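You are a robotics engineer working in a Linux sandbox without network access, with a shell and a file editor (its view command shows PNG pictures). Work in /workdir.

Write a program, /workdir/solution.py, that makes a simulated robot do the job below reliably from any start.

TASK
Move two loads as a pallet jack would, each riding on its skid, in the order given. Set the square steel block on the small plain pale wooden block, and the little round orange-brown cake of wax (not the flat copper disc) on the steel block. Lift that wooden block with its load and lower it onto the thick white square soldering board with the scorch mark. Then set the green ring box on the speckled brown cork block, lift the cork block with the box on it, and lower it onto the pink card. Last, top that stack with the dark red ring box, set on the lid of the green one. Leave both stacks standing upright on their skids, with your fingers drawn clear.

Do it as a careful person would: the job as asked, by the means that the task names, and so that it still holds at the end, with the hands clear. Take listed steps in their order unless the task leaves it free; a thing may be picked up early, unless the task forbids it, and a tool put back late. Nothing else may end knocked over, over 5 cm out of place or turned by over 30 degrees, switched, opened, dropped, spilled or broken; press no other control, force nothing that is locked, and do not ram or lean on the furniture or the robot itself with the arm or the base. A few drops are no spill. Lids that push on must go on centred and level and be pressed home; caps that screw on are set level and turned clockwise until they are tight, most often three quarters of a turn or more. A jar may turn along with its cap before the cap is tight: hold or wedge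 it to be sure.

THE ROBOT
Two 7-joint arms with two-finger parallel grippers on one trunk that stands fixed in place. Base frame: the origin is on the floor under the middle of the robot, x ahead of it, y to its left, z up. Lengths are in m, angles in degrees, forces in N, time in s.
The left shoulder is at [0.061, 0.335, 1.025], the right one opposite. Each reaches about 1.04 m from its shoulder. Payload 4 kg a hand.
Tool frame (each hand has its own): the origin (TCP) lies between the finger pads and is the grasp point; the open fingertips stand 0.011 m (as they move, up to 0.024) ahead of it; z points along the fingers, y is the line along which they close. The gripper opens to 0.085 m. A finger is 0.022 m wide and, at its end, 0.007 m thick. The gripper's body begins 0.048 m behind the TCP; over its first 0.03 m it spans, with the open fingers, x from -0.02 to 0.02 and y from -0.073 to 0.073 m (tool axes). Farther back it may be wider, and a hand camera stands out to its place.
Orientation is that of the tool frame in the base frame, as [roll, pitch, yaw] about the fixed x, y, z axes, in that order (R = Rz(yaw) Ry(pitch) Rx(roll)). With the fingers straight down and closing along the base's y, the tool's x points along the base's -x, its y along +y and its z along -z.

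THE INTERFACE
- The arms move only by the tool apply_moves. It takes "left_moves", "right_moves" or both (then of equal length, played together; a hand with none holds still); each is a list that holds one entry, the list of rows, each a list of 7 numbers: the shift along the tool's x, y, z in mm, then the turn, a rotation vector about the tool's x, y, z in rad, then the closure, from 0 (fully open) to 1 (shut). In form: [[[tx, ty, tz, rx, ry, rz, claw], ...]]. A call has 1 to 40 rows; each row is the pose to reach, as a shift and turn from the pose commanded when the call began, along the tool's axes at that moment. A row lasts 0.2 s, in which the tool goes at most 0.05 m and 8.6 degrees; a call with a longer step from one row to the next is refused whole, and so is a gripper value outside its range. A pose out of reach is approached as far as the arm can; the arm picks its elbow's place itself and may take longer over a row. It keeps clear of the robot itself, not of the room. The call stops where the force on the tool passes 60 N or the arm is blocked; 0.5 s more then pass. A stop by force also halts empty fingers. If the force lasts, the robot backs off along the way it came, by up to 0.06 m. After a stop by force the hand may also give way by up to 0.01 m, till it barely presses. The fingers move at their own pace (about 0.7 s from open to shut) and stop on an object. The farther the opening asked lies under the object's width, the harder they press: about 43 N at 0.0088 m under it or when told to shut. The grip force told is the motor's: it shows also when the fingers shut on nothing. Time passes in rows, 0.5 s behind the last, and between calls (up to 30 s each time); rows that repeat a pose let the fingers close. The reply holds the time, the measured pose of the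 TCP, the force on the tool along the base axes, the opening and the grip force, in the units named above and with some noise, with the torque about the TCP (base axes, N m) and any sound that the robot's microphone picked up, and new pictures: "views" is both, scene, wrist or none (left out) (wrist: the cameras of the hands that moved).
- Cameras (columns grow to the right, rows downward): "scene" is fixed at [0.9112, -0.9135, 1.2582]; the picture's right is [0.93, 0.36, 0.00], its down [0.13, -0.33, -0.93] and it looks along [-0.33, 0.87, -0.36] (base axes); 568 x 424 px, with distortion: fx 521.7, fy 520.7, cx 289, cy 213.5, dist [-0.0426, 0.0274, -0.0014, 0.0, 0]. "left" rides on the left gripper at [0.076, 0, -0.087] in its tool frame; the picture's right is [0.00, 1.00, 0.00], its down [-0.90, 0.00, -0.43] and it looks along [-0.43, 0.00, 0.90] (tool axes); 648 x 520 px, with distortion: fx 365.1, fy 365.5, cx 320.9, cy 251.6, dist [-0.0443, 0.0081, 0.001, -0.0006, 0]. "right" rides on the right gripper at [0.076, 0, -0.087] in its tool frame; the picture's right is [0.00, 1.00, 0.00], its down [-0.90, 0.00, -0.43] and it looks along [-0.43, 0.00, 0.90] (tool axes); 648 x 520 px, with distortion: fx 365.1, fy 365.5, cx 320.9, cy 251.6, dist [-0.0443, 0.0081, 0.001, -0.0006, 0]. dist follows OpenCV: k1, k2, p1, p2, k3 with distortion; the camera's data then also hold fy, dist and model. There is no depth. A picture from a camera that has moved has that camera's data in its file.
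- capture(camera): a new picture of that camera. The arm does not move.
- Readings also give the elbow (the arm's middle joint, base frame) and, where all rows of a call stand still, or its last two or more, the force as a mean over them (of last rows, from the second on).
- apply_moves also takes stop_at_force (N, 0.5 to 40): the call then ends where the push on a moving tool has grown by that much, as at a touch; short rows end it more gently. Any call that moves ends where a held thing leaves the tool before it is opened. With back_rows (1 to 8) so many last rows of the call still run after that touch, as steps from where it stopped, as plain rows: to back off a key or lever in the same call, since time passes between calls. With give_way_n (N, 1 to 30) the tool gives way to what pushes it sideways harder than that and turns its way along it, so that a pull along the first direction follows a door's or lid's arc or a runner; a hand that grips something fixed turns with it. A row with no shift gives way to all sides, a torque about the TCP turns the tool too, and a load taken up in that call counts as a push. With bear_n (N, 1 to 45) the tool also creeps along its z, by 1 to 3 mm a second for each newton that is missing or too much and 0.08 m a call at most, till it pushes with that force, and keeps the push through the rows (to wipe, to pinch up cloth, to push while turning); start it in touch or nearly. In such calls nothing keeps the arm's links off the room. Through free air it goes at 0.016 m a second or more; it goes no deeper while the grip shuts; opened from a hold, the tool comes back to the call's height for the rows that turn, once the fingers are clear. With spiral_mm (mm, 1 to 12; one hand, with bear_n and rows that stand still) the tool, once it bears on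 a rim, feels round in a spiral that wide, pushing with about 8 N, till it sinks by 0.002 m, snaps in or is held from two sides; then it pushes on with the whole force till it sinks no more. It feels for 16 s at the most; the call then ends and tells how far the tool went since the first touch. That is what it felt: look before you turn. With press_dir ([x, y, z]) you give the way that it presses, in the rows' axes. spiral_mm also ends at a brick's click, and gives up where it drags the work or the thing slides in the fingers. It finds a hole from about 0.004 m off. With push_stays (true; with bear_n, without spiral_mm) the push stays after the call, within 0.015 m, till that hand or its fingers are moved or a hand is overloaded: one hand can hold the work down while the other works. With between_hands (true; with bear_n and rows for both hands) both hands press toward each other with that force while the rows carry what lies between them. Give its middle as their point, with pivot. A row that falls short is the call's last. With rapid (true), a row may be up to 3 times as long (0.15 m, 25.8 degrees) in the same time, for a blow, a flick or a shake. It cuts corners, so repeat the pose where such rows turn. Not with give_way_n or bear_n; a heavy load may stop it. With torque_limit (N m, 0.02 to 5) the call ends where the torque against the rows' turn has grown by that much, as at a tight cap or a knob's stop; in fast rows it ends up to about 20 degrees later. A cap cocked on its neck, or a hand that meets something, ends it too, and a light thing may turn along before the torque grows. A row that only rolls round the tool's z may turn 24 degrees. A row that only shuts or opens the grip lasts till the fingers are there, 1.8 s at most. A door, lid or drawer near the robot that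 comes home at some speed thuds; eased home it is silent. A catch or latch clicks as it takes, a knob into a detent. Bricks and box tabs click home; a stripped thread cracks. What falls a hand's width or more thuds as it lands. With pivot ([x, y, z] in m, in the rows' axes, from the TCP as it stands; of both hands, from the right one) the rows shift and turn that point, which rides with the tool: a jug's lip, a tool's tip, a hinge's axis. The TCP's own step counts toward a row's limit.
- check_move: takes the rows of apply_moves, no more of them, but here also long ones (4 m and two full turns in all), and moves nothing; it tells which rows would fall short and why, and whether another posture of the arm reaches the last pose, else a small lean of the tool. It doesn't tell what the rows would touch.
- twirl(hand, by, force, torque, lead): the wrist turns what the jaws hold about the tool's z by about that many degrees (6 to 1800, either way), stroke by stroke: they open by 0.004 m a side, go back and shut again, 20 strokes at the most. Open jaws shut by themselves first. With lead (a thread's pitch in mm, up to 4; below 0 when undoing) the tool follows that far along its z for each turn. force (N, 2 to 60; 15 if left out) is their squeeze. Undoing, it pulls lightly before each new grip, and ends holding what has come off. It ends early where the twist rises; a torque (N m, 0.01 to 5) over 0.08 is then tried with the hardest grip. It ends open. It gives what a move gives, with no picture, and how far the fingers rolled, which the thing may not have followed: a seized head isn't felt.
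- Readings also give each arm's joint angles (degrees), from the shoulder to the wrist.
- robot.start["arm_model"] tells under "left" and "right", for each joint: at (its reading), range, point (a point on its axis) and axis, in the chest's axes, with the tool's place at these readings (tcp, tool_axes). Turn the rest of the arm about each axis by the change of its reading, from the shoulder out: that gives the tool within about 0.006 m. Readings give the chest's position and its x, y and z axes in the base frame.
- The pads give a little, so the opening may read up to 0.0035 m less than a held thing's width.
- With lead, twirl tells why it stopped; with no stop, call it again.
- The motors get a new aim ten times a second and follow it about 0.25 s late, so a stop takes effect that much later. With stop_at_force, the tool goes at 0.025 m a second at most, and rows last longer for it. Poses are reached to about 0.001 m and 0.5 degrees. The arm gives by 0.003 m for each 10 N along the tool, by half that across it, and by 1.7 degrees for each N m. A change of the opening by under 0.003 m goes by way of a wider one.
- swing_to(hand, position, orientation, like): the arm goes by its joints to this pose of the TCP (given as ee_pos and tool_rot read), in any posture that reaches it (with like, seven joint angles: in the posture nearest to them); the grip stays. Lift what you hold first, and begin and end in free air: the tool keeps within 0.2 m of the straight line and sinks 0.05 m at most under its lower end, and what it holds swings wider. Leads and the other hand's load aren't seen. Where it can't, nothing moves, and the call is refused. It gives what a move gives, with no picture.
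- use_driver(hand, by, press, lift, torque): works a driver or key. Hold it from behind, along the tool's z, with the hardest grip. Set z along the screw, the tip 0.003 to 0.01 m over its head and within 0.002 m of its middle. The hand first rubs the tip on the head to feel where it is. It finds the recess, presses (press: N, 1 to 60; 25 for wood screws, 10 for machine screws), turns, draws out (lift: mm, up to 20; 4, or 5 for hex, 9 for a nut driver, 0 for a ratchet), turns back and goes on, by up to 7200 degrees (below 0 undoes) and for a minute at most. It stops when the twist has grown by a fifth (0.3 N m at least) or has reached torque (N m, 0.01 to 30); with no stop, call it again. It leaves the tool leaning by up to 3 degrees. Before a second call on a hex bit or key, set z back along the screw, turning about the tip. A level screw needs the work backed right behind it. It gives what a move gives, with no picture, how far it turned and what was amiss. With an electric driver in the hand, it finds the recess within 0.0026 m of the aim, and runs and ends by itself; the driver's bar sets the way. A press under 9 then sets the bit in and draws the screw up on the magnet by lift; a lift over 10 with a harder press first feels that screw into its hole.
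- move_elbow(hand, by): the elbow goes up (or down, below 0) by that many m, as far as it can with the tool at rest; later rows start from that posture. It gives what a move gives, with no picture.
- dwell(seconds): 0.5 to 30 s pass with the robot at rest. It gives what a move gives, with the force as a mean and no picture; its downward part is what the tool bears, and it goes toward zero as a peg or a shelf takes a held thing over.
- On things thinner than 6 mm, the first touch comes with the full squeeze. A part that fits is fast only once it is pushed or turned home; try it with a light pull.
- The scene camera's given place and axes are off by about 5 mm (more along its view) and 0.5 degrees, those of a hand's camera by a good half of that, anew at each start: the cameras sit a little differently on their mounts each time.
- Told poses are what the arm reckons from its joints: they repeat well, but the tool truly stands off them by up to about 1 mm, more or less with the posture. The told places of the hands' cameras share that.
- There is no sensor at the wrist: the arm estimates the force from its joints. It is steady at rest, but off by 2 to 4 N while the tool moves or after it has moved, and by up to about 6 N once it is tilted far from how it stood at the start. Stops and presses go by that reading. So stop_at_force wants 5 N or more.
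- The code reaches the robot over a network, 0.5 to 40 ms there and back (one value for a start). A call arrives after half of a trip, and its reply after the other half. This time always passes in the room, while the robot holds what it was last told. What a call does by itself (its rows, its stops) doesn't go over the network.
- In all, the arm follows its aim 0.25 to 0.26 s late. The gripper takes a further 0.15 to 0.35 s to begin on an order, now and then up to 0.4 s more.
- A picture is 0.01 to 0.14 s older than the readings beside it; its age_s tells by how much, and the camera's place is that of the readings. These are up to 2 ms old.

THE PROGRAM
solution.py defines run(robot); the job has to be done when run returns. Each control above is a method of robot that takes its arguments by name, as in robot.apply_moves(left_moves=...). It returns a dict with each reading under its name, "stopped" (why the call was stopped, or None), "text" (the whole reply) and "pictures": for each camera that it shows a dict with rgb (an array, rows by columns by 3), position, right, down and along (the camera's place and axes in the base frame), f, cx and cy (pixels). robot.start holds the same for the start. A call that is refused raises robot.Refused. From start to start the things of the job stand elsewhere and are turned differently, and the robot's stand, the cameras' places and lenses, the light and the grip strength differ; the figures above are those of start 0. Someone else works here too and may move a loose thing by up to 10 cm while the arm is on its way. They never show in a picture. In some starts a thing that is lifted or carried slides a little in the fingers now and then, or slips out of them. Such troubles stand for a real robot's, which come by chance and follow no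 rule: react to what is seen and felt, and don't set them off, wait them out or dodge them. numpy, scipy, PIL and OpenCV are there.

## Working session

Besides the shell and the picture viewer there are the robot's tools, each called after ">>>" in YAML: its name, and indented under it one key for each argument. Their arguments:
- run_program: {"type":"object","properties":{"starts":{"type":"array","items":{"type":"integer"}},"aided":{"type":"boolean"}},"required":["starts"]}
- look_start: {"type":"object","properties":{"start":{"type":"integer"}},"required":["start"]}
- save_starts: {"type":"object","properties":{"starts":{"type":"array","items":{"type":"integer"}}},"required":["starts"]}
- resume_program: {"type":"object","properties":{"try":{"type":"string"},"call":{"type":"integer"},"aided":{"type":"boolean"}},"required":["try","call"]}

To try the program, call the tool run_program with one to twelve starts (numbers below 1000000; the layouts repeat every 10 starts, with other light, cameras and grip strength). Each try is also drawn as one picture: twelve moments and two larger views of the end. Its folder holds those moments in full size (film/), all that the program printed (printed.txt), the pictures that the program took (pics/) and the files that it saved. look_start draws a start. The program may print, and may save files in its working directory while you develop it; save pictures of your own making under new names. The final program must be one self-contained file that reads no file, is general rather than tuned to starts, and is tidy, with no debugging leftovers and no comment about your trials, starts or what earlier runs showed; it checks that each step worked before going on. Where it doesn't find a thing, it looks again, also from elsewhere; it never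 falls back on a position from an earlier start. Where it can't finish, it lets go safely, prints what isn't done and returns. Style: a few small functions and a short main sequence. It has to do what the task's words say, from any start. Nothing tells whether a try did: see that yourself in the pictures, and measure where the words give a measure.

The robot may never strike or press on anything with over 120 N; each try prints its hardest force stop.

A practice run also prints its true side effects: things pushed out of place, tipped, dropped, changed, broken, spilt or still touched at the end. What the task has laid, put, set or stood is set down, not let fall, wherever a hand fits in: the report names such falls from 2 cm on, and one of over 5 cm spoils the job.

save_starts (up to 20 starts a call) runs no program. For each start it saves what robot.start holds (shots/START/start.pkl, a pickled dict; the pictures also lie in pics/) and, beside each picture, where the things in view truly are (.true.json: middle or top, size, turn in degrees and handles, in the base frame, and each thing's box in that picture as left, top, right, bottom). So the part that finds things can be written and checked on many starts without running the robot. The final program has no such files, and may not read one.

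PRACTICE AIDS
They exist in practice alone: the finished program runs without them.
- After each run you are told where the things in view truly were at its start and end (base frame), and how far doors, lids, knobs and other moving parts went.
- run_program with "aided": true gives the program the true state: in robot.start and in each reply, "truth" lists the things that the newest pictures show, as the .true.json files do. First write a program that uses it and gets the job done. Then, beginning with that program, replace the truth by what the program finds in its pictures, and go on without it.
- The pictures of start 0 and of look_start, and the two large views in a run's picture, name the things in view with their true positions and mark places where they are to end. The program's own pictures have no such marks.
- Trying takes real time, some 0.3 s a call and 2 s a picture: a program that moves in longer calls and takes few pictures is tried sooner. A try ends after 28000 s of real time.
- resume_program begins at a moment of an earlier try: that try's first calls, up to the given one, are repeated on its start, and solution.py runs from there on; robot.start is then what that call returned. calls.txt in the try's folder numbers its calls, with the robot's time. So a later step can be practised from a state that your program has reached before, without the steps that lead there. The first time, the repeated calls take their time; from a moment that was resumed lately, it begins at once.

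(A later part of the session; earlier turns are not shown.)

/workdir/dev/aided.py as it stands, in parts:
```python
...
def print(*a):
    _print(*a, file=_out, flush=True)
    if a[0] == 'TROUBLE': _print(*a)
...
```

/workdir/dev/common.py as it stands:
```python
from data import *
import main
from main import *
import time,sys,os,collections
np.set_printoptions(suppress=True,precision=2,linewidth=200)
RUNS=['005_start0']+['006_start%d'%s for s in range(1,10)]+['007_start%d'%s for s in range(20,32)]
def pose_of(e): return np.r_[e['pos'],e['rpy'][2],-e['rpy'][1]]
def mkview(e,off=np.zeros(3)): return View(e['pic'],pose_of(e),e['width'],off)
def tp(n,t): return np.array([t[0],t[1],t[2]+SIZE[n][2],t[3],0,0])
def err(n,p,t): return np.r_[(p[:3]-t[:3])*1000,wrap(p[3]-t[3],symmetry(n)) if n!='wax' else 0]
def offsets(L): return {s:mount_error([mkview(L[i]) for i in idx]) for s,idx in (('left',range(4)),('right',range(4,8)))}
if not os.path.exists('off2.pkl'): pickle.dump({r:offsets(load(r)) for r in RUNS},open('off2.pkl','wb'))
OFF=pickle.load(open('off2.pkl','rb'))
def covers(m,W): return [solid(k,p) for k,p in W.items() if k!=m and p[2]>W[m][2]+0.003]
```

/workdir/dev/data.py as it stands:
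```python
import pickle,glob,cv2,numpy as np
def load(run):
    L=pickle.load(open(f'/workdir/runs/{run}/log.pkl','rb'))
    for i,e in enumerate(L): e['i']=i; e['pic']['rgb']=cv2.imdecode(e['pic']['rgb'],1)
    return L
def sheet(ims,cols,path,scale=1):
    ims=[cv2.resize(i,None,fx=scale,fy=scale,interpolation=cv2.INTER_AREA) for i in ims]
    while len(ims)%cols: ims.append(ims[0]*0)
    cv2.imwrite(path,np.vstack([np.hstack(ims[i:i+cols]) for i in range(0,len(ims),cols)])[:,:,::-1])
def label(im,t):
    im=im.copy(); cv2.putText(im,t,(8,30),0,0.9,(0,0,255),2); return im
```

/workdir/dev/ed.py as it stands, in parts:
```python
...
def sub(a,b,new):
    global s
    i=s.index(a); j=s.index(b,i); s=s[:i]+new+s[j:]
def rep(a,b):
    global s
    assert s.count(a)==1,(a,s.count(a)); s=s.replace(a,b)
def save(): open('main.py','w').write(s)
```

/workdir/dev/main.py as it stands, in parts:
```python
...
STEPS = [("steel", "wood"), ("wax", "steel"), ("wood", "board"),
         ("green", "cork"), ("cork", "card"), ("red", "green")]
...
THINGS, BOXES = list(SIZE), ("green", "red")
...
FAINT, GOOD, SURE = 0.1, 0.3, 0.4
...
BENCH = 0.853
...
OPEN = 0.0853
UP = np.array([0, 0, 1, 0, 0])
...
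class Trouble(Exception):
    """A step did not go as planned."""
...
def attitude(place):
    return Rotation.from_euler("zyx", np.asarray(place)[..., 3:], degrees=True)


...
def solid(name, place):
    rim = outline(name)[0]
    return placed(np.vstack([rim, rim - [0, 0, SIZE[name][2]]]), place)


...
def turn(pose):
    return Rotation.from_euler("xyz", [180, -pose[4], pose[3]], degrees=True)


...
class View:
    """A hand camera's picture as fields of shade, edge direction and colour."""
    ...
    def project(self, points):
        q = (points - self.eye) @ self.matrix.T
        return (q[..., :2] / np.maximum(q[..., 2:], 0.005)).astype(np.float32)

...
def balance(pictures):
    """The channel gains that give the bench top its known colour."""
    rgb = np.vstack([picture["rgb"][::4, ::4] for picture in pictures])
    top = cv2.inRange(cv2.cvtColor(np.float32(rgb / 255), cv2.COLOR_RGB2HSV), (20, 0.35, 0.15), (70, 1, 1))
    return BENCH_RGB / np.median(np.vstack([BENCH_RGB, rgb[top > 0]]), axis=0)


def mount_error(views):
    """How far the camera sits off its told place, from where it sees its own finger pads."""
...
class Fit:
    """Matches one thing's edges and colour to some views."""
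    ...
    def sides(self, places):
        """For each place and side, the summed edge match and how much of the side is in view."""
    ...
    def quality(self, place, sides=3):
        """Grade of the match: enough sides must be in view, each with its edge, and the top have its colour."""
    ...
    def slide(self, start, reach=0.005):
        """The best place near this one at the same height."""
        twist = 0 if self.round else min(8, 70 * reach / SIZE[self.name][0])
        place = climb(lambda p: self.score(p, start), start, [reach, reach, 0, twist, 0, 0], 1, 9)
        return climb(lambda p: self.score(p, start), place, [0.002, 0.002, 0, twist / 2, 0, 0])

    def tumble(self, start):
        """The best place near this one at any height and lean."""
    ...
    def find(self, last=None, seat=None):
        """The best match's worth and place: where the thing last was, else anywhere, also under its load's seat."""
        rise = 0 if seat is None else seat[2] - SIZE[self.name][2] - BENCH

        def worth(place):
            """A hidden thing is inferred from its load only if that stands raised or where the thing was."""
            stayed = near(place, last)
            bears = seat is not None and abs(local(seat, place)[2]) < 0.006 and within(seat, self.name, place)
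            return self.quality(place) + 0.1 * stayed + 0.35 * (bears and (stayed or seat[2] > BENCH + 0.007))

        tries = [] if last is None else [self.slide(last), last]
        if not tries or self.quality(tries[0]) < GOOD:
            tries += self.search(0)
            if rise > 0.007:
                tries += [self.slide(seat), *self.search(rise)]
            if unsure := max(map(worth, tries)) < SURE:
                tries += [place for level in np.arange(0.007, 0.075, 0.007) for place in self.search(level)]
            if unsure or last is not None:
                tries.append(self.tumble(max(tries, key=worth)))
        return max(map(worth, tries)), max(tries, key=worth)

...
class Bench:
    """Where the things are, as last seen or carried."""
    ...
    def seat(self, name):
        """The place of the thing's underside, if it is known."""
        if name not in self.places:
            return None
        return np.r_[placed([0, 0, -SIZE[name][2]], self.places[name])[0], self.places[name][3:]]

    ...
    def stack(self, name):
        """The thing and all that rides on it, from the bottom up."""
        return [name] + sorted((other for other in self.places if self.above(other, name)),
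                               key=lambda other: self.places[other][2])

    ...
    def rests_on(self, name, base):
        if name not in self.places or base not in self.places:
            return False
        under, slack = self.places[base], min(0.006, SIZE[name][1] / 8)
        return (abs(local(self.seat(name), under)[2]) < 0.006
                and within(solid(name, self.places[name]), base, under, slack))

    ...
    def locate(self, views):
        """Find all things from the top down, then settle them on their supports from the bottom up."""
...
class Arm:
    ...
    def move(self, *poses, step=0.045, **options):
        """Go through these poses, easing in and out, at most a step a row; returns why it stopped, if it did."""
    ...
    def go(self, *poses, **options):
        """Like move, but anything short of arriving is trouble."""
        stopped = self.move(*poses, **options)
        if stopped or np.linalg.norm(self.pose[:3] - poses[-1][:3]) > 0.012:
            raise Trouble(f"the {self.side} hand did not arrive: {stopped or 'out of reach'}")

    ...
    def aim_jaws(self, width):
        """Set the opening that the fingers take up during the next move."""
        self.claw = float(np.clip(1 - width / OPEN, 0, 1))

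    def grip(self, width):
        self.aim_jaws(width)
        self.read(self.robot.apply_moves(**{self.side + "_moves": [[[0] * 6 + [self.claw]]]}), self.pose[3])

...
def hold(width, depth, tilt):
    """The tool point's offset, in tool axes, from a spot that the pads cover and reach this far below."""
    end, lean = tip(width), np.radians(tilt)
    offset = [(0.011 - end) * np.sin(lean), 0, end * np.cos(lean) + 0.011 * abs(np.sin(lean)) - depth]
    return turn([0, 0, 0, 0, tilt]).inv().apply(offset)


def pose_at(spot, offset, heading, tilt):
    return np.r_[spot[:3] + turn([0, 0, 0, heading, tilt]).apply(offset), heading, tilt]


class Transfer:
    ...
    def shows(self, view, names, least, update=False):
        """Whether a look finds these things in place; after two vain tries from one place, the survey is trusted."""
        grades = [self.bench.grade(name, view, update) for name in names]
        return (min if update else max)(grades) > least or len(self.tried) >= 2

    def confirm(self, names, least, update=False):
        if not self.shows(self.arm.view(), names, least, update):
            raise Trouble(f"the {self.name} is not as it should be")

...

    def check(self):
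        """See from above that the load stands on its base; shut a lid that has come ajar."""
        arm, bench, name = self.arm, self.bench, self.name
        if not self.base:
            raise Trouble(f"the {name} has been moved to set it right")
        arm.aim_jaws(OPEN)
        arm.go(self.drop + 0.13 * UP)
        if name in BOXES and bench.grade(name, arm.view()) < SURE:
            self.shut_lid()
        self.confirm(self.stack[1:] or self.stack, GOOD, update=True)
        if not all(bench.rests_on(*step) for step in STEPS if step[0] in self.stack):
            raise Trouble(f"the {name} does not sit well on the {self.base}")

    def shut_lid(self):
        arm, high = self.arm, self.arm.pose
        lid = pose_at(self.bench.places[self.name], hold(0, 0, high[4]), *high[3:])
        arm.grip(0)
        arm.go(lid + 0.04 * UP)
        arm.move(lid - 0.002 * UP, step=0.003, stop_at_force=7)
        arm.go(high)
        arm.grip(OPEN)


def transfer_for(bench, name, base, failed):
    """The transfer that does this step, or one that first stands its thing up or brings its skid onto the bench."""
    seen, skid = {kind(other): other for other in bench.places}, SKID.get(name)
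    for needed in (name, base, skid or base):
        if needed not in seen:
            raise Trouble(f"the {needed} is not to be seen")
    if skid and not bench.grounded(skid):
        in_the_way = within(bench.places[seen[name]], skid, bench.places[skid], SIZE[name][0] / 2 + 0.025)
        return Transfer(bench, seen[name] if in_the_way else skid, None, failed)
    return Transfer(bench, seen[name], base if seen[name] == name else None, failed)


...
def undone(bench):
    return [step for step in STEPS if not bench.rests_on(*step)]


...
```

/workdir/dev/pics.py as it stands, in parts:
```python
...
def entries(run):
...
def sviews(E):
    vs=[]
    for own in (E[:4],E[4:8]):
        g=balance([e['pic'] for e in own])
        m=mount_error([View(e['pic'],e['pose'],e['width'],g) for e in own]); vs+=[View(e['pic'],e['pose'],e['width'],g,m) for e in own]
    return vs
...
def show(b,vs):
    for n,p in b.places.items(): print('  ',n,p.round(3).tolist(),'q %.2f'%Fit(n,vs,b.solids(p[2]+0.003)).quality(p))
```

View /workdir/runs/023_start3312/film.png

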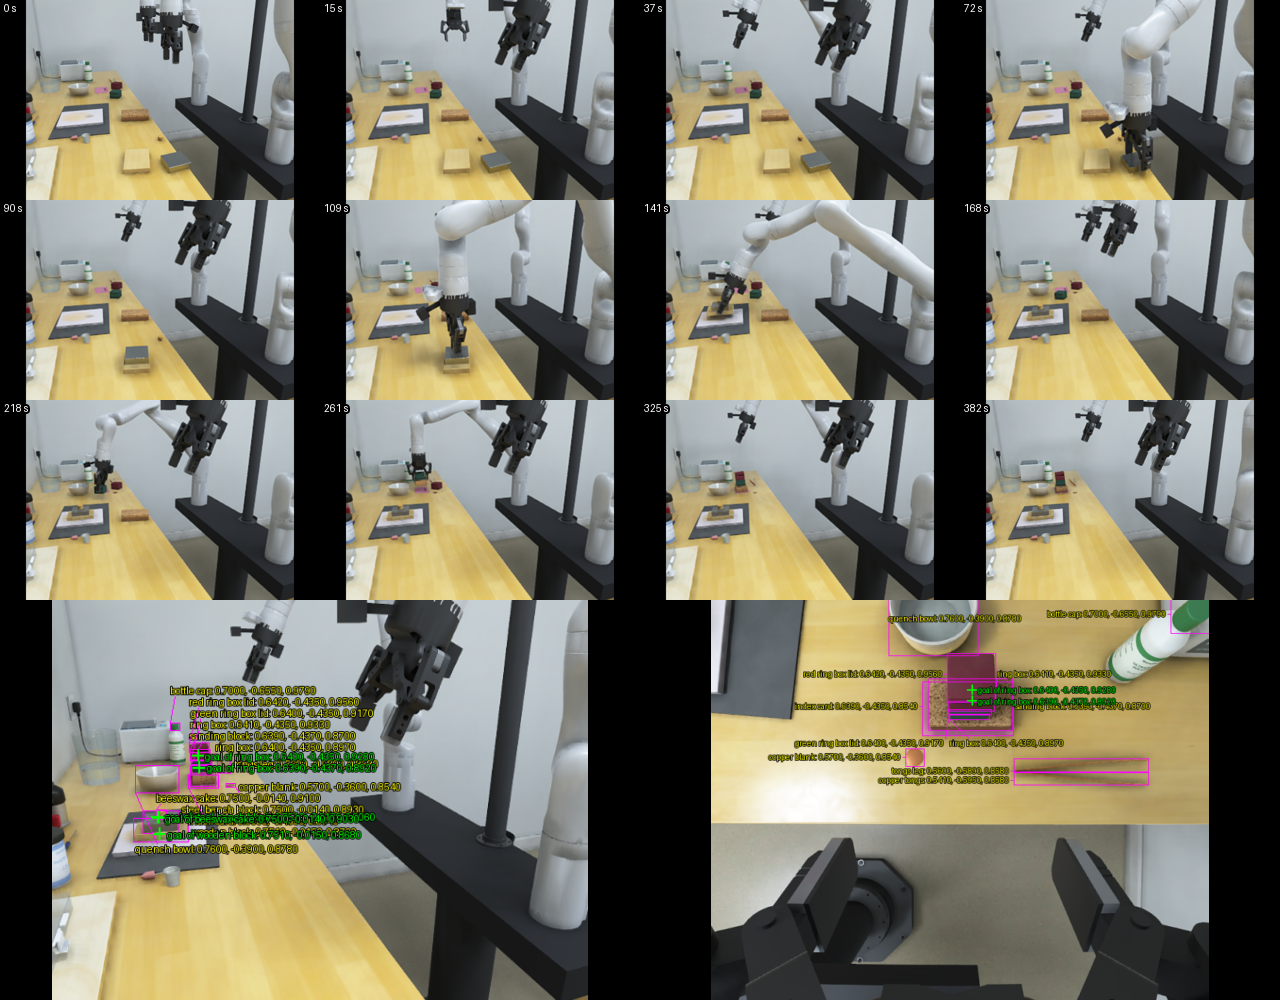

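```bash
cd /workdir/dev; cat > t30.py <<'E'
from pics import *
import sys
E=entries(sys.argv[1])
for i,e in enumerate(E): print(i,e['n'],e['side'],e['pose'].round(3).tolist())
E
python t30.py 023_start3312; sed -n 80,193p ../runs/023_start3312/calls.txt | awk '{printf "%s %s %s | ", $1,$2,substr($4,1,3)}'
```

```text
0 10 left [0.49, 0.139, 1.139, 0.115, 25.333]
1 13 left [0.661, 0.139, 1.139, 0.046, 24.998]
2 15 left [0.662, 0.419, 1.139, -0.236, 24.87]
3 18 left [0.489, 0.419, 1.139, 0.107, 25.454]
4 20 right [0.489, -0.141, 1.141, 0.011, 25.202]
5 23 right [0.661, -0.139, 1.139, 0.034, 25.19]
6 25 right [0.661, -0.421, 1.139, -0.01, 24.881]
7 28 right [0.491, -0.421, 1.14, 0.021, 25.19]
8 32 left [0.505, 0.394, 1.003, 3.891, -0.185]
9 34 left [0.505, 0.394, 0.902, 3.461, -0.18]
10 37 left [0.505, 0.394, 0.873, 3.475, 0.253]
11 42 left [0.604, 0.351, 0.909, -12.788, -0.189]
12 49 left [0.604, 0.349, 1.019, -12.772, -0.217]
13 54 left [0.497, 0.245, 1.009, -0.166, 0.005]
14 56 left [0.498, 0.245, 0.903, -0.208, 0.211]
15 59 left [0.499, 0.245, 0.88, 0.338, -0.115]
16 64 left [0.602, 0.35, 0.934, 2.615, -0.08]
17 75 left [0.604, 0.349, 1.044, 2.723, -0.018]
18 80 left [0.603, 0.349, 1.005, 76.847, 29.897]
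19 82 left [0.603, 0.348, 0.934, 77.434, 30.244]
20 85 left [0.603, 0.349, 0.875, 76.933, 29.742]
21 90 left [0.747, -0.016, 0.911, -3.835, 30.455]
22 97 left [0.748, -0.016, 1.02, -3.93, 29.901]
23 102 right [0.577, -0.274, 1.012, -25.144, 4.999]
24 104 right [0.577, -0.274, 0.929, -24.597, 5.24]
25 109 left [0.516, 0.164, 1.139, 0.196, 25.006]
26 111 left [0.686, 0.164, 1.139, -0.062, 25.224]
27 113 left [0.685, 0.444, 1.139, 0.196, 25.029]
28 115 left [0.516, 0.443, 1.14, 0.123, 24.955]
29 118 right [0.516, -0.165, 1.139, 0.167, 24.8]
30 120 right [0.685, -0.165, 1.139, 0.265, 24.983]
31 122 right [0.685, -0.446, 1.14, -0.137, 25.265]
32 124 right [0.515, -0.445, 1.139, 0.048, 25.064]
33 128 right [0.651, -0.282, 1.013, -26.213, 10.401]
34 130 right [0.65, -0.282, 0.93, -26.288, 9.834]
35 132 right [0.652, -0.282, 0.883, -26.649, 10.028]
36 137 right [0.535, 0.037, 0.933, -11.502, 10.243]
37 145 right [0.536, 0.037, 1.043, -11.583, 10.095]
38 146 right [0.536, 0.037, 1.043, -11.585, 10.084]
39 151 right [0.535, 0.038, 1.016, -10.966, 5.14]
40 153 right [0.538, 0.036, 0.963, -12.006, 5.109]
41 155 right [0.538, 0.037, 0.887, -11.473, 5.108]
42 160 right [0.639, -0.435, 0.926, -89.694, 5.327]
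43 166 right [0.639, -0.435, 1.018, -89.466, 5.455]
44 171 right [0.547, -0.444, 1.012, -35.492, 5.169]
45 173 right [0.548, -0.444, 0.929, -35.494, 5.133]
46 175 right [0.547, -0.444, 0.883, -35.922, 5.173]
47 180 right [0.639, -0.433, 0.971, 0.315, 4.964]
48 186 right [0.64, -0.434, 1.081, 0.267, 5.142]
49 187 right [0.64, -0.434, 1.081, 0.265, 5.136]
50 191 left [0.466, 0.114, 1.139, 0.128, 24.944]
51 193 left [0.635, 0.113, 1.139, -0.079, 25.059]
52 195 left [0.636, 0.394, 1.14, 0.139, 25.23]
53 197 left [0.466, 0.394, 1.139, -0.217, 24.967]
54 199 right [0.466, -0.115, 1.139, 0.157, 24.88]
55 201 right [0.635, -0.116, 1.141, 0.284, 25.178]
56 204 right [0.635, -0.396, 1.139, 0.033, 25.356]
57 206 right [0.465, -0.394, 1.14, -0.264, 24.847]
58 210 right [0.646, -0.437, 1.053, 89.272, -14.756]
59 213 left [0.492, 0.139, 1.139, 0.215, 25.004]
60 215 left [0.661, 0.139, 1.139, -0.117, 25.076]
61 218 left [0.66, 0.42, 1.14, 0.298, 25.006]
62 220 left [0.49, 0.419, 1.138, 0.295, 25.026]
63 222 right [0.49, -0.14, 1.14, 0.069, 25.265]
64 224 right [0.661, -0.141, 1.14, -0.18, 25.07]
65 226 right [0.661, -0.42, 1.14, 0.316, 25.144]
66 228 right [0.49, -0.42, 1.14, 0.067, 25.15]
80 159.2 cap | 81 160.8 app | 82 160.8 cap | 83 162.9 app | 84 165.5 app | 85 168.2 app | 86 168.2 cap | 87 170.4 app | 88 170.4 cap | 89 173.3 app | 90 173.3 cap | 91 175.4 app | 92 175.4 cap | 93 179.1 app | 94 179.1 cap | 95 181.2 app | 96 181.2 cap | 97 184.1 app | 98 184.1 cap | 99 186.2 app | 100 186.2 cap | 101 206.9 che | 102 209.6 app | 103 209.6 cap | 104 211.2 app | 105 211.2 cap | 106 214.4 app | 107 214.4 cap | 108 216.3 app | 109 218.4 app | 110 223.7 app | 111 223.7 cap | 112 224.9 app | 113 229.4 app | 114 231.3 app | 115 232.7 app | 116 234.4 app | 117 235.9 app | 118 235.9 cap | 119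 236.0 cap | 120 240.4 app | 121 240.5 che | 122 244.8 app | 123 244.8 cap | 124 246.2 app | 125 246.2 cap | 126 250.8 app | 127 250.8 cap | 128 252.2 app | 129 254.1 app | 130 261.2 app | 131 261.2 cap | 132 263.1 app | 133 267.3 app | 134 268.6 app | 135 270.7 app | 136 272.1 app | 137 272.1 cap | 138 277.2 app | 139 277.4 che | 140 280.3 app | 141 280.3 cap | 142 281.8 app | 143 281.8 cap | 144 285.0 app | 145 285.0 cap | 146 286.9 app | 147 290.2 app | 148 292.9 app | 149 292.9 cap | 150 294.1 app | 151 298.2 app | 152 299.5 app | 153 301.2 app | 154 302.7 app | 155 302.7 cap | 156 302.8 cap | 157 305.0 app | 158 308.3 app | 159 308.3 cap | 160 310.5 app | 161 310.5 cap | 162 313.4 app | 163 313.4 cap | 164 315.5 app | 165 315.5 cap | 166 319.7 app | 167 319.7 cap | 168 321.8 app | 169 321.8 cap | 170 324.8 app | 171 324.8 cap | 172 326.9 app | 173 326.9 cap | 174 349.5 che | 175 355.1 app | 176 355.1 cap | 177 360.5 app | 178 363.2 app | 179 363.2 cap | 180 365.3 app | 181 365.3 cap | 182 368.3 app | 183 368.3 cap | 184 370.4 app | 185 370.4 cap | 186 374.5 app | 187 374.5 cap | 188 376.6 app | 189 376.6 cap | 190 379.6 app | 191 379.6 cap | 192 381.7 app | 193 381.7 cap | 
```

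```bash
cd /workdir/dev; cat > t31.py <<'E'
from pics import *
import sys
E=entries(sys.argv[1]); idx=[int(a) for a in sys.argv[2:]]
ims=[cv2.putText(np.clip(255*(E[i]['pic']['rgb'][:,:,::-1]/255.)**0.6,0,255).astype(np.uint8).copy(),str(i),(10,30),0,1,(0,0,255),2) for i in idx]
while len(ims)%3: ims.append(0*ims[0])
cv2.imwrite('m.png',np.vstack([np.hstack(ims[i:i+3]) for i in range(0,len(ims),3)]))
E
python t31.py 023_start3312 44 45 46 47 48 58
```

```text
(no output)
```

View /workdir/dev/m.png

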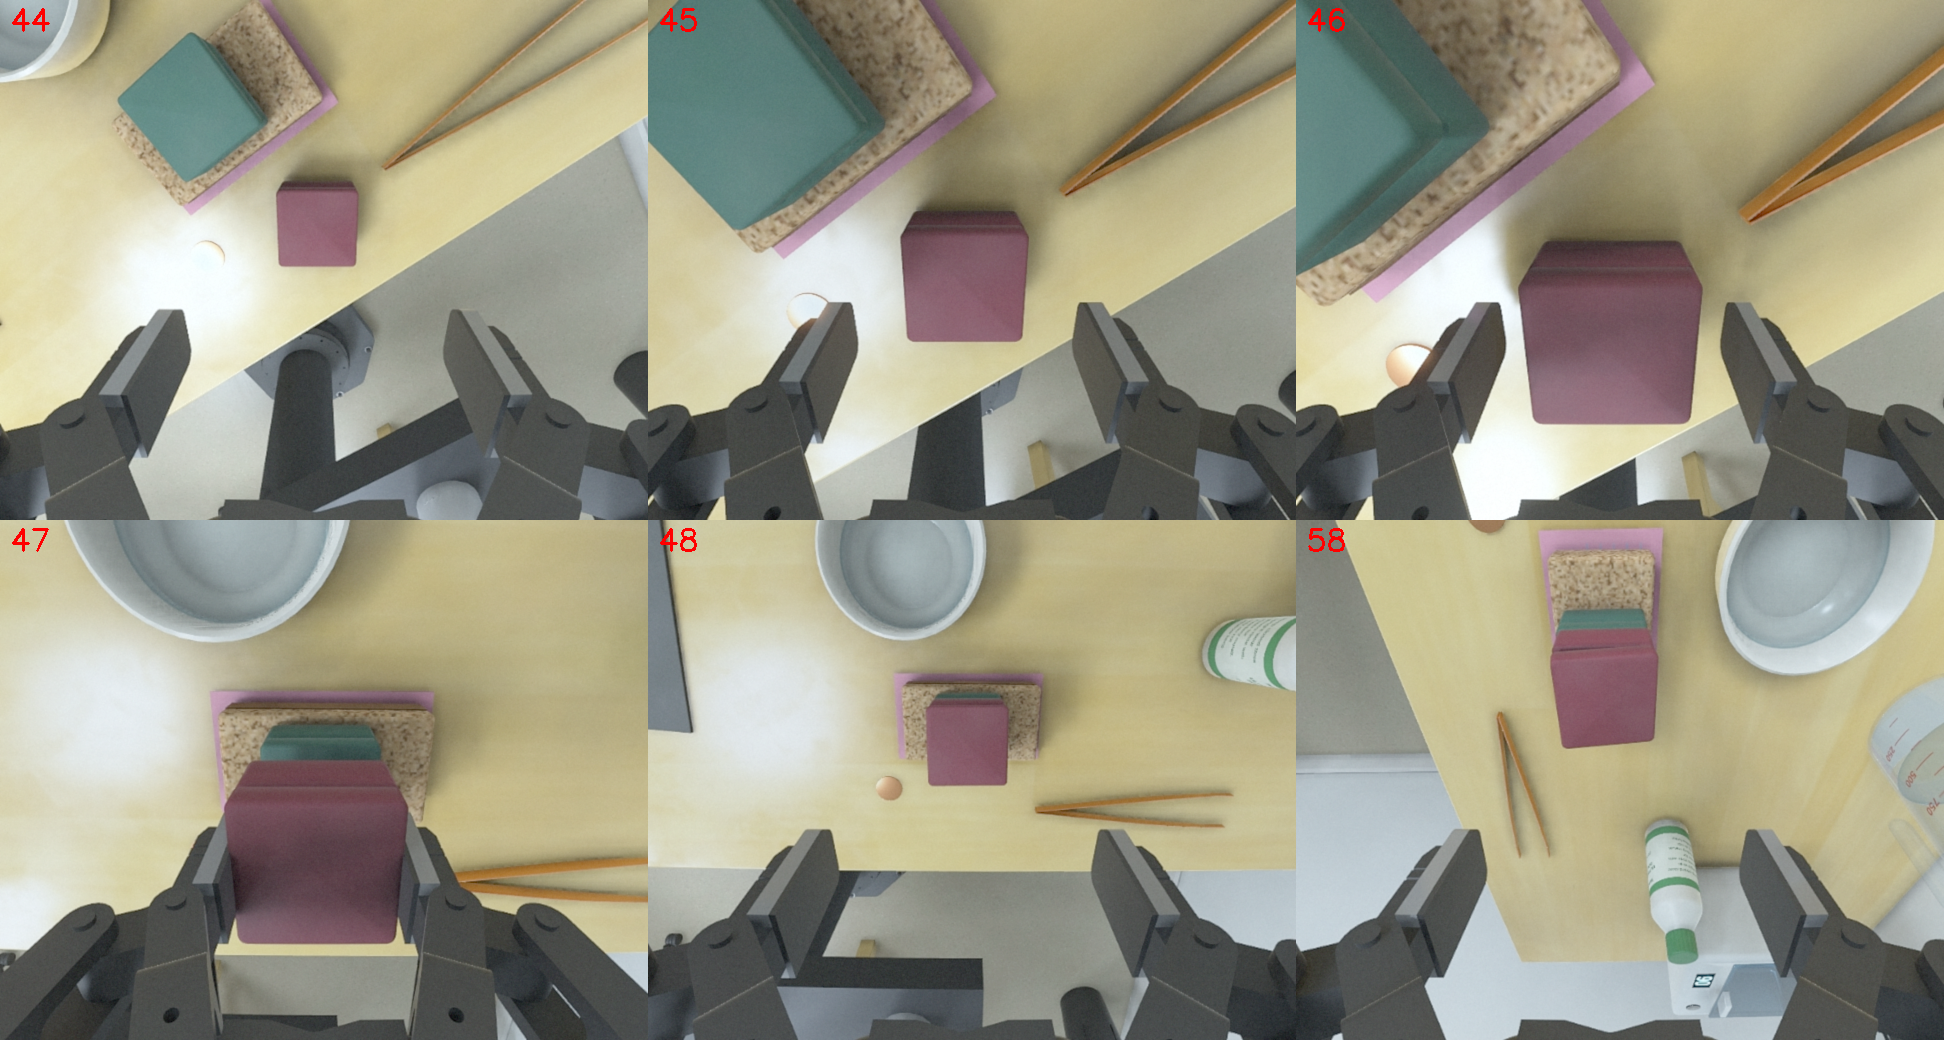

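```bash
cd /workdir/dev; cat common.py | head -40; cat > t32.py <<'E'
from pics import *
import sys
E=entries('023_start3312')
b=Bench(); b.locate(sviews(E[0:8])); show(b,sviews(E[0:8]))
def P(x,y,z,yaw): return np.array([x,y,z,yaw,0,0.])
for k in (50,59):
  for dz in (0,):
    last=dict(b.places)
    last.update(wood=P(.751,-.015,.884,176),steel=P(.75,-.014,.903,177),wax=P(.75,-.014,.917,0),cork=P(.639,-.437,.885,-90),green=P(.64,-.435,.921,91),red=P(.641,-.435,.957,-89))
    c=Bench(); c.front=b.front; c.places=last
    vs=sviews(E[k:k+8]); c.locate(vs); print(k); show(c,vs); print(undone(c))
E
python t32.py
```

```text
from data import *
import main
from main import *
import time,sys,os,collections
np.set_printoptions(suppress=True,precision=2,linewidth=200)
RUNS=['005_start0']+['006_start%d'%s for s in range(1,10)]+['007_start%d'%s for s in range(20,32)]
def pose_of(e): return np.r_[e['pos'],e['rpy'][2],-e['rpy'][1]]
def mkview(e,off=np.zeros(3)): return View(e['pic'],pose_of(e),e['width'],off)
def tp(n,t): return np.array([t[0],t[1],t[2]+SIZE[n][2],t[3],0,0])
def err(n,p,t): return np.r_[(p[:3]-t[:3])*1000,wrap(p[3]-t[3],symmetry(n)) if n!='wax' else 0]
def offsets(L): return {s:mount_error([mkview(L[i]) for i in idx]) for s,idx in (('left',range(4)),('right',range(4,8)))}
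if not os.path.exists('off2.pkl'): pickle.dump({r:offsets(load(r)) for r in RUNS},open('off2.pkl','wb'))
OFF=pickle.load(open('off2.pkl','rb'))
def covers(m,W): return [solid(k,p) for k,p in W.items() if k!=m and p[2]>W[m][2]+0.003]
   wax [0.498, 0.244, 0.867, 0.0, 0.0, 0.0] q 0.76
   red [0.548, -0.444, 0.889, 54.562, 0.0, 0.0] q 0.66
   green [0.577, -0.274, 0.889, 64.781, 0.0, 0.0] q 0.63
   steel [0.505, 0.393, 0.872, 3.804, 0.0, 0.0] q 0.52
   cork [0.539, 0.036, 0.883, 168.111, 0.0, 0.0] q 0.66
   wood [0.604, 0.35, 0.869, 76.969, 0.0, 0.0] q 0.67
   card [0.639, -0.435, 0.855, 90.086, 0.0, 0.0] q 0.83
   board [0.751, -0.016, 0.868, 176.029, 0.0, 0.0] q 0.65
   slate [0.742, -0.029, 0.857, 84.503, 0.0, 0.0] q 0.70
50
   wax [0.75, -0.015, 0.917, 0.0, 0.0, 0.0] q 1.17
   red [0.642, -0.435, 0.957, -88.781, 0.0, 0.0] q 0.46
   green [0.631, -0.434, 0.921, -0.09, 0.0, 0.0] q 0.28
   steel [0.75, -0.017, 0.903, 176.487, 0.0, 0.0] q 0.46
   cork [0.639, -0.436, 0.885, -90.199, 0.0, 0.0] q 0.63
   wood [0.751, -0.015, 0.884, 176.328, 0.0, 0.0] q 0.49
   card [0.639, -0.435, 0.855, 90.344, 0.0, 0.0] q 0.41
   board [0.751, -0.016, 0.868, 176.029, 0.0, 0.0] q 0.65
   slate [0.742, -0.029, 0.857, 84.569, 0.0, 0.0] q 0.70
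[('red', 'green')]
59
   wax [0.75, -0.015, 0.917, 0.0, 0.0, 0.0] q 1.10
   red [0.642, -0.434, 0.957, -89.438, 0.0, 0.0] q 0.49
   green [0.64, -0.434, 0.921, 90.781, 0.0, 0.0] q 0.63
   steel [0.75, -0.014, 0.903, 176.829, 0.0, 0.0] q 0.46
   cork [0.638, -0.436, 0.885, -90.0, 0.0, 0.0] q 0.74
   wood [0.751, -0.015, 0.884, 176.219, 0.0, 0.0] q 0.51
   card [0.639, -0.435, 0.855, 90.086, 0.0, 0.0] q 0.47
   board [0.751, -0.016, 0.868, 175.965, 0.0, 0.0] q 0.62
   slate [0.742, -0.03, 0.857, 84.503, 0.0, 0.0] q 0.69
[]
```

```bash
cd /workdir/dev; cat > t33.py <<'E'
from pics import *
import sys
E=entries('023_start3312')
def P(x,y,z,yaw): return np.array([x,y,z,yaw,0,0.])
vs=sviews(E[50:58])
red=P(0.642,-0.435,0.957,-88.8); last=P(.64,-.435,.921,91)
f=Fit('green',vs,[solid('red',red)])
for nm,p in (('last',last),('slide',f.slide(last)),('bad',P(.631,-.434,.921,0))):
    t,s=f.sides(p[None]); print(nm,p.round(4).tolist(),'q %.2f'%f.quality(p),'q1 %.2f'%f.quality(p,1),(t/(s+.05)).round(2),s.round(2))
print(f.find(last,np.r_[red[:2],0.921,red[3:]]))
ims=[]
for i in (54,55,56,57):
    v=vs[i-50]; c=v.project(np.array([.64,-.435,.92])).astype(int)
    e=E[i]['pic']; K=np.array([[e["f"],0,e["cx"]],[0,e["fy"],e["cy"]],[0,0,1]]); im=cv2.undistort(e['rgb'],K,np.array(e['dist'],float))[:,:,::-1]
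    im=np.clip(255*(im/255.)**0.6,0,255).astype(np.uint8)
    s=im.shape[1]/v.edges.shape[1]; c=(c*s).astype(int); im=cv2.copyMakeBorder(im,300,300,300,300,0)
    x,y=np.clip(c,-150,700)+300; ims.append(cv2.resize(im[y-90:y+90,x-90:x+90],None,fx=2.5,fy=2.5))
cv2.imwrite('m.png',np.hstack(ims))
E
python t33.py
```

```text
last [0.64, -0.435, 0.921, 91.0, 0.0, 0.0] q 0.00 q1 0.39 [[0.35 0.51 0.   0.  ]] [[1.13 1.15 0.   0.  ]]
slide [0.6406, -0.4339, 0.921, 89.6875, 0.0, 0.0] q 0.00 q1 0.57 [[0.57 0.59 0.   0.  ]] [[1.57 0.84 0.   0.  ]]
bad [0.631, -0.434, 0.921, 0.0, 0.0, 0.0] q -0.02 q1 -0.02 [[-0.26  0.38  0.56  0.19]] [[0.25 1.87 2.41 0.19]]
(np.float64(0.6348296928533376), array([ 0.63, -0.43,  0.92, -0.49,  1.39, -2.68]))
```

View /workdir/dev/m.png

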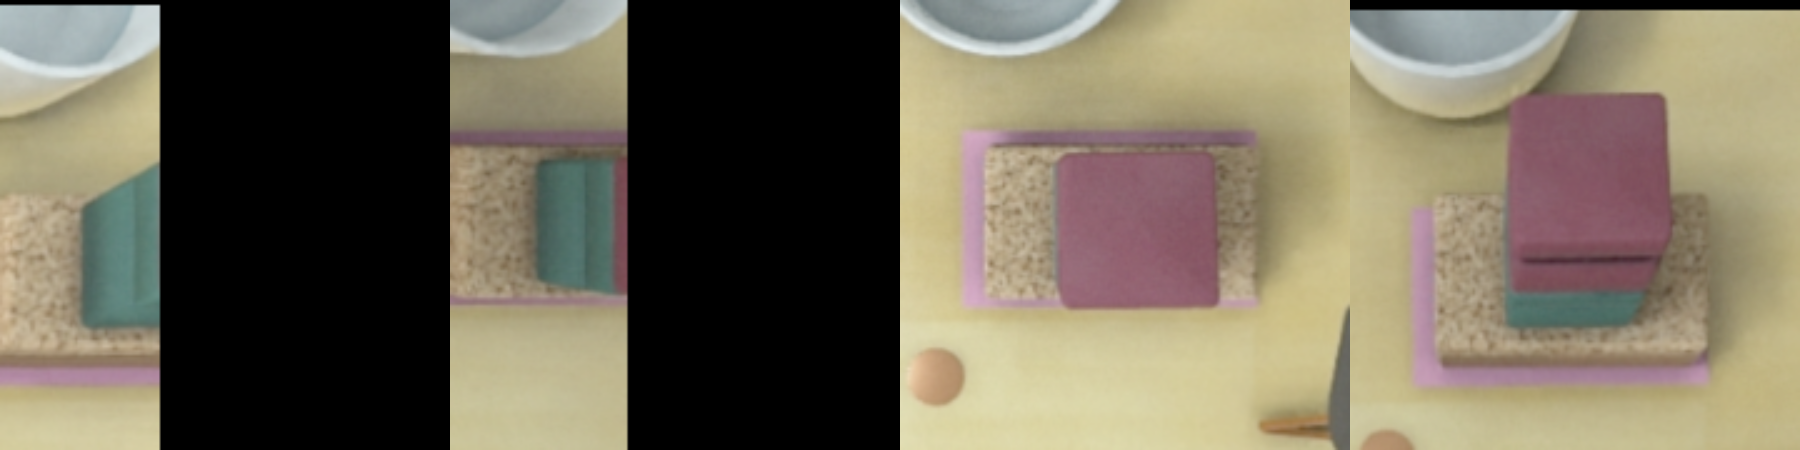

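```bash
cd /workdir/dev; cat > t34.py <<'E'
from pics import *
import sys,re
def P(x,y,z,yaw): return np.array([x,y,z,yaw,0,0.])
out=[]
for run in sorted(os.path.basename(r) for r in glob.glob('../runs/02[23]_*')):
    E=entries(run)
    dup=[i for i in range(len(E)-1) if E[i+1]['n']==E[i]['n']+1 and np.abs(E[i]['pose']-E[i+1]['pose']).max()<0.2 and E[i]['pose'][2]<1.12]
    for i,name,z in zip(dup[-2:],('green','red'),(0.919,0.957)):
        e=E[i]; own=E[:4] if e['side']=='left' else E[4:8]
        g=balance([a['pic'] for a in own]); m=mount_error([View(a['pic'],a['pose'],a['width'],g) for a in own])
        v=View(e['pic'],e['pose'],e['width'],g,m)
        spot=e['pose'][:3]-turn(e['pose']).apply(hold(0.05,0.01,e['pose'][4]))
        f=Fit(name,[v]); p=f.slide(P(spot[0],spot[1],z,e['pose'][3]))
        out.append(dict(run=run,name=name,pic=e['pic'],pose=e['pose'],width=e['width'],g=g,m=m,p=p))
        t=f.tumble(p)
        print(run,name,'tilt %.0f'%e['pose'][4],'q %.2f'%f.quality(p,1),'tumbled q %.2f'%f.quality(t,1),((t-p)*[1000,1000,1000,1,1,1]).round(1))
pickle.dump(out,open('lids.pkl','wb'))
E
python t34.py
```

```text
022_start300 green tilt 15 q 0.70 tumbled q 0.74 [-0.3 -0.2 -1.7  0.1 -0.3  1.2]
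022_start300 red tilt 25 q 0.36 tumbled q 0.59 [ 0.1  1.6 -4.4  0.5  5.6 -6.4]
022_start301 green tilt 15 q 0.61 tumbled q 0.65 [-0.  -0.4 -0.5 -0.   0.4  1.4]
022_start301 red tilt 5 q 0.53 tumbled q 0.73 [-0.3  0.2  1.5 -0.3 -3.8 -1.2]
022_start302 green tilt 10 q 0.56 tumbled q 0.71 [-0.5  0.2 -0.4  0.2 -1.9 -1.8]
022_start302 red tilt 5 q 0.53 tumbled q 0.65 [-1.3 -0.1 -1.2  0.2 -3.2 -0.3]
022_start303 green tilt 10 q 0.52 tumbled q 0.67 [-0.7  0.4 -0.3  0.7 -2.3 -2.5]
022_start303 red tilt 15 q 0.57 tumbled q 0.70 [-0.8  0.1  0.8  0.1 -2.6 -0.9]
022_start304 green tilt 0 q 0.63 tumbled q 0.71 [-0.7 -0.1 -1.   0.2 -1.7  1.3]
022_start304 red tilt 15 q 0.49 tumbled q 0.62 [-1.   0.6 -7.1 -0.6  7.1  3.3]
022_start305 green tilt 0 q 0.60 tumbled q 0.66 [-0.7 -0.1 -0.2  0.2 -2.5 -0.1]
022_start305 red tilt 25 q 0.57 tumbled q 0.57 [ 0.2  0.   2.8  0.3 -2.  -2. ]
022_start306 green tilt 5 q 0.65 tumbled q 0.74 [-0.4  0.2  0.8  0.6 -3.2 -1.6]
022_start306 red tilt 5 q 0.54 tumbled q 0.77 [-0.1  0.1  2.2  0.3 -3.9 -0.5]
022_start307 green tilt 15 q 0.71 tumbled q 0.76 [-0.6 -0.1 -3.9  0.1  3.  -2.2]
022_start307 red tilt 5 q 0.54 tumbled q 0.65 [-0.5 -0.2  1.   0.2 -3.6  0.7]
022_start308 green tilt 10 q 0.65 tumbled q 0.68 [-0.9  0.  -2.  -0.1 -2.4  1.2]
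022_start308 red tilt 5 q 0.59 tumbled q 0.73 [-0.5 -0.1  0.1  0.3 -4.7  1. ]
022_start309 green tilt 10 q 0.67 tumbled q 0.70 [-0.7 -0.  -0.9  0.2 -1.9  1.1]
022_start309 red tilt 35 q 0.59 tumbled q 0.63 [ 0.1 -0.5  2.2  0.3  1.3  2.9]
023_start10319 green tilt 10 q 0.64 tumbled q 0.73 [-0.9  0.1 -0.9  0.  -2.8 -0.7]
023_start10319 red tilt 35 q 0.62 tumbled q 0.64 [-0.6  0.   2.2 -0.  -6.3  0.5]
023_start11322 green tilt 10 q 0.62 tumbled q 0.71 [-1.   0.2 -1.4  0.2 -2.1 -0.7]
023_start11322 red tilt 30 q 0.57 tumbled q 0.59 [ 0.4  0.5 -0.8  0.6  5.  -3.6]
023_start12327 green tilt 15 q 0.72 tumbled q 0.79 [-0.5 -0.2 -2.3  0.  -0.8  0.1]
023_start12327 red tilt 5 q 0.64 tumbled q 0.75 [-0.5 -0.3 -0.  -0.3 -1.8  1.4]
023_start1310 green tilt 15 q 0.69 tumbled q 0.70 [-0.4  0.  -0.2  0.1 -1.5 -0.8]
023_start1310 red tilt 25 q 0.58 tumbled q 0.60 [-0.   0.1  2.1  0.5 -2.  -0.8]
023_start2311 green tilt 15 q 0.66 tumbled q 0.68 [-0.2 -0.3 -0.9  0.  -2.5  0.6]
023_start2311 red tilt 5 q 0.53 tumbled q 0.65 [-1.4  0.6 -0.7 -0.1 -4.2 -1.2]
023_start3312 green tilt 10 q 0.60 tumbled q 0.70 [-1.3  0.4 -2.6  0.  -2.  -0.4]
023_start3312 red tilt 5 q 0.45 tumbled q 0.69 [ 1.9  0.2  1.1  0.5  7.7 -1.2]
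023_start4313 green tilt 10 q 0.51 tumbled q 0.63 [-1.5  0.5 -2.7  0.1 -3.2 -0.5]
023_start4313 red tilt 15 q 0.60 tumbled q 0.58 [ 0.8  0.1  1.6 -0.4  1.2  0.1]
023_start5314 green tilt 25 q 0.73 tumbled q 0.75 [ 0.2  0.1 -2.2 -0.  -0.9 -0.9]
023_start5314 red tilt 15 q 0.51 tumbled q 0.62 [-1.   0.9 -7.   0.4  5.6 -1. ]
023_start6315 green tilt -0 q 0.58 tumbled q 0.69 [-1.   0.1 -0.8  0.1 -2.3 -0.4]
023_start6315 red tilt 25 q 0.57 tumbled q 0.69 [-0.7  1.8 -6.1 -0.1  2.2 -5.2]
023_start7316 green tilt 5 q 0.68 tumbled q 0.71 [-0.5 -0.1 -0.4  0.3 -1.4 -0.4]
023_start7316 red tilt 5 q 0.58 tumbled q 0.64 [-0.4  0.1  0.7 -0.3 -4.  -0.9]
023_start8317 green tilt 15 q 0.70 tumbled q 0.74 [-0.3  0.  -1.   0.3 -1.9  0. ]
023_start8317 red tilt 5 q 0.50 tumbled q 0.76 [-1.1 -0.3 -0.1  0.1 -3.8  0.6]
023_start9318 green tilt 10 q 0.70 tumbled q 0.73 [-0.6 -0.1 -1.5 -0.  -0.4  0.3]
023_start9318 red tilt 5 q 0.52 tumbled q 0.71 [-0.8  0.2  0.9 -0.1 -4.5 -0.6]
```

```bash
cd /workdir/dev; cat > t35.py <<'E'
from pics import *
D=pickle.load(open('lids.pkl','rb'))
R=collections.defaultdict(list)
for d in D:
    if d['run']=='023_start3312' and d['name']=='red': continue
    v=View(d['pic'],d['pose'],d['width'],d['g'],d['m']); f=Fit(d['name'],[v]); p=d['p']
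    for th in (0,7,10,15,20):
        for k in range(4):
            a=np.radians(p[3]+90*k); ax=np.array([np.cos(a),np.sin(a),0])
            att=Rotation.from_rotvec(np.radians(th)*ax)*attitude(p)
            q=np.r_[p[:2],p[2]-0.025*np.sin(np.radians(th)),att.as_euler('zyx',degrees=True)]
            R[th].append(f.quality(f.slide(q),1))
for th,r in R.items(): print(th,np.percentile(r,[0,5,25,50,75,95,100]).round(2))
E
python t35.py
```

```text
0 [0.36 0.5  0.53 0.59 0.65 0.71 0.73]
7 [0.3  0.37 0.43 0.5  0.58 0.68 0.73]
10 [0.25 0.33 0.42 0.48 0.53 0.64 0.72]
15 [0.17 0.21 0.29 0.33 0.4  0.58 0.68]
20 [0.13 0.17 0.2  0.22 0.33 0.54 0.61]
```

```bash
cd /workdir/dev; cp main.py main_v3.py; cat > e1.py <<'E'
from ed import *
rep('''            return self.quality(place) + 0.1 * stayed + 0.35 * (bears and (stayed or seat[2] > BENCH + 0.007))
''','''            bonus = 0.1 * stayed + 0.35 * (bears and (stayed or seat[2] > BENCH + 0.007))
            return self.quality(place, sides=1 if stayed else 3) + bonus
''')
rep('''        if not tries or self.quality(tries[0]) < GOOD:''','''        if not tries or self.quality(tries[0], sides=2) < GOOD:''')
sub('''    def check(self):
''','''def transfer_for(''','''    def check(self):
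        """See from above that the load stands on its base."""
        arm, bench, name = self.arm, self.bench, self.name
        if not self.base:
            raise Trouble(f"the {name} has been moved to set it right")
        if name in BOXES:
            self.shut_lid()
        arm.aim_jaws(OPEN)
        arm.go(self.drop + 0.13 * UP)
        self.confirm(self.stack[1:] or self.stack, GOOD, update=True)
        if not all(bench.rests_on(*step) for step in STEPS if step[0] in self.stack):
            raise Trouble(f"the {name} does not sit well on the {self.base}")

    def shut_lid(self):
        """Press a box's lid lightly: a grip can leave it ajar by less than a picture shows."""
        arm, narrow = self.arm, 0.01
        lid = pose_at(self.bench.places[self.name], hold(narrow, 0, self.drop[4]), *self.drop[3:])
        arm.go(lid + 0.04 * UP)
        arm.grip(narrow)
        arm.move(lid - 0.003 * UP, step=0.003, stop_at_force=7)
        arm.go(lid + 0.02 * UP)


''')
save()
E
cat ed.py; python e1.py; diff main_v3.py main.py
```

```text
s=open('main.py').read()
def sub(a,b,new):
    global s
    i=s.index(a); j=s.index(b,i); s=s[:i]+new+s[j:]
def rep(a,b):
    global s
    assert s.count(a)==1,(a,s.count(a)); s=s.replace(a,b)
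def save(): open('main.py','w').write(s)
342c342,343
<             return self.quality(place) + 0.1 * stayed + 0.35 * (bears and (stayed or seat[2] > BENCH + 0.007))
---
>             bonus = 0.1 * stayed + 0.35 * (bears and (stayed or seat[2] > BENCH + 0.007))
>             return self.quality(place, sides=1 if stayed else 3) + bonus
345c346
<         if not tries or self.quality(tries[0]) < GOOD:
---
>         if not tries or self.quality(tries[0], sides=2) < GOOD:
738c739
<         """See from above that the load stands on its base; shut a lid that has come ajar."""
---
>         """See from above that the load stands on its base."""
741a743,744
>         if name in BOXES:
>             self.shut_lid()
744,745d746
<         if name in BOXES and bench.grade(name, arm.view()) < SURE:
<             self.shut_lid()
751,753c752,754
<         arm, high = self.arm, self.arm.pose
<         lid = pose_at(self.bench.places[self.name], hold(0, 0, high[4]), *high[3:])
<         arm.grip(0)
---
>         """Press a box's lid lightly: a grip can leave it ajar by less than a picture shows."""
>         arm, narrow = self.arm, 0.01
>         lid = pose_at(self.bench.places[self.name], hold(narrow, 0, self.drop[4]), *self.drop[3:])
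755,757c756,758
<         arm.move(lid - 0.002 * UP, step=0.003, stop_at_force=7)
<         arm.go(high)
<         arm.grip(OPEN)
---
>         arm.grip(narrow)
>         arm.move(lid - 0.003 * UP, step=0.003, stop_at_force=7)
>         arm.go(lid + 0.02 * UP)
```

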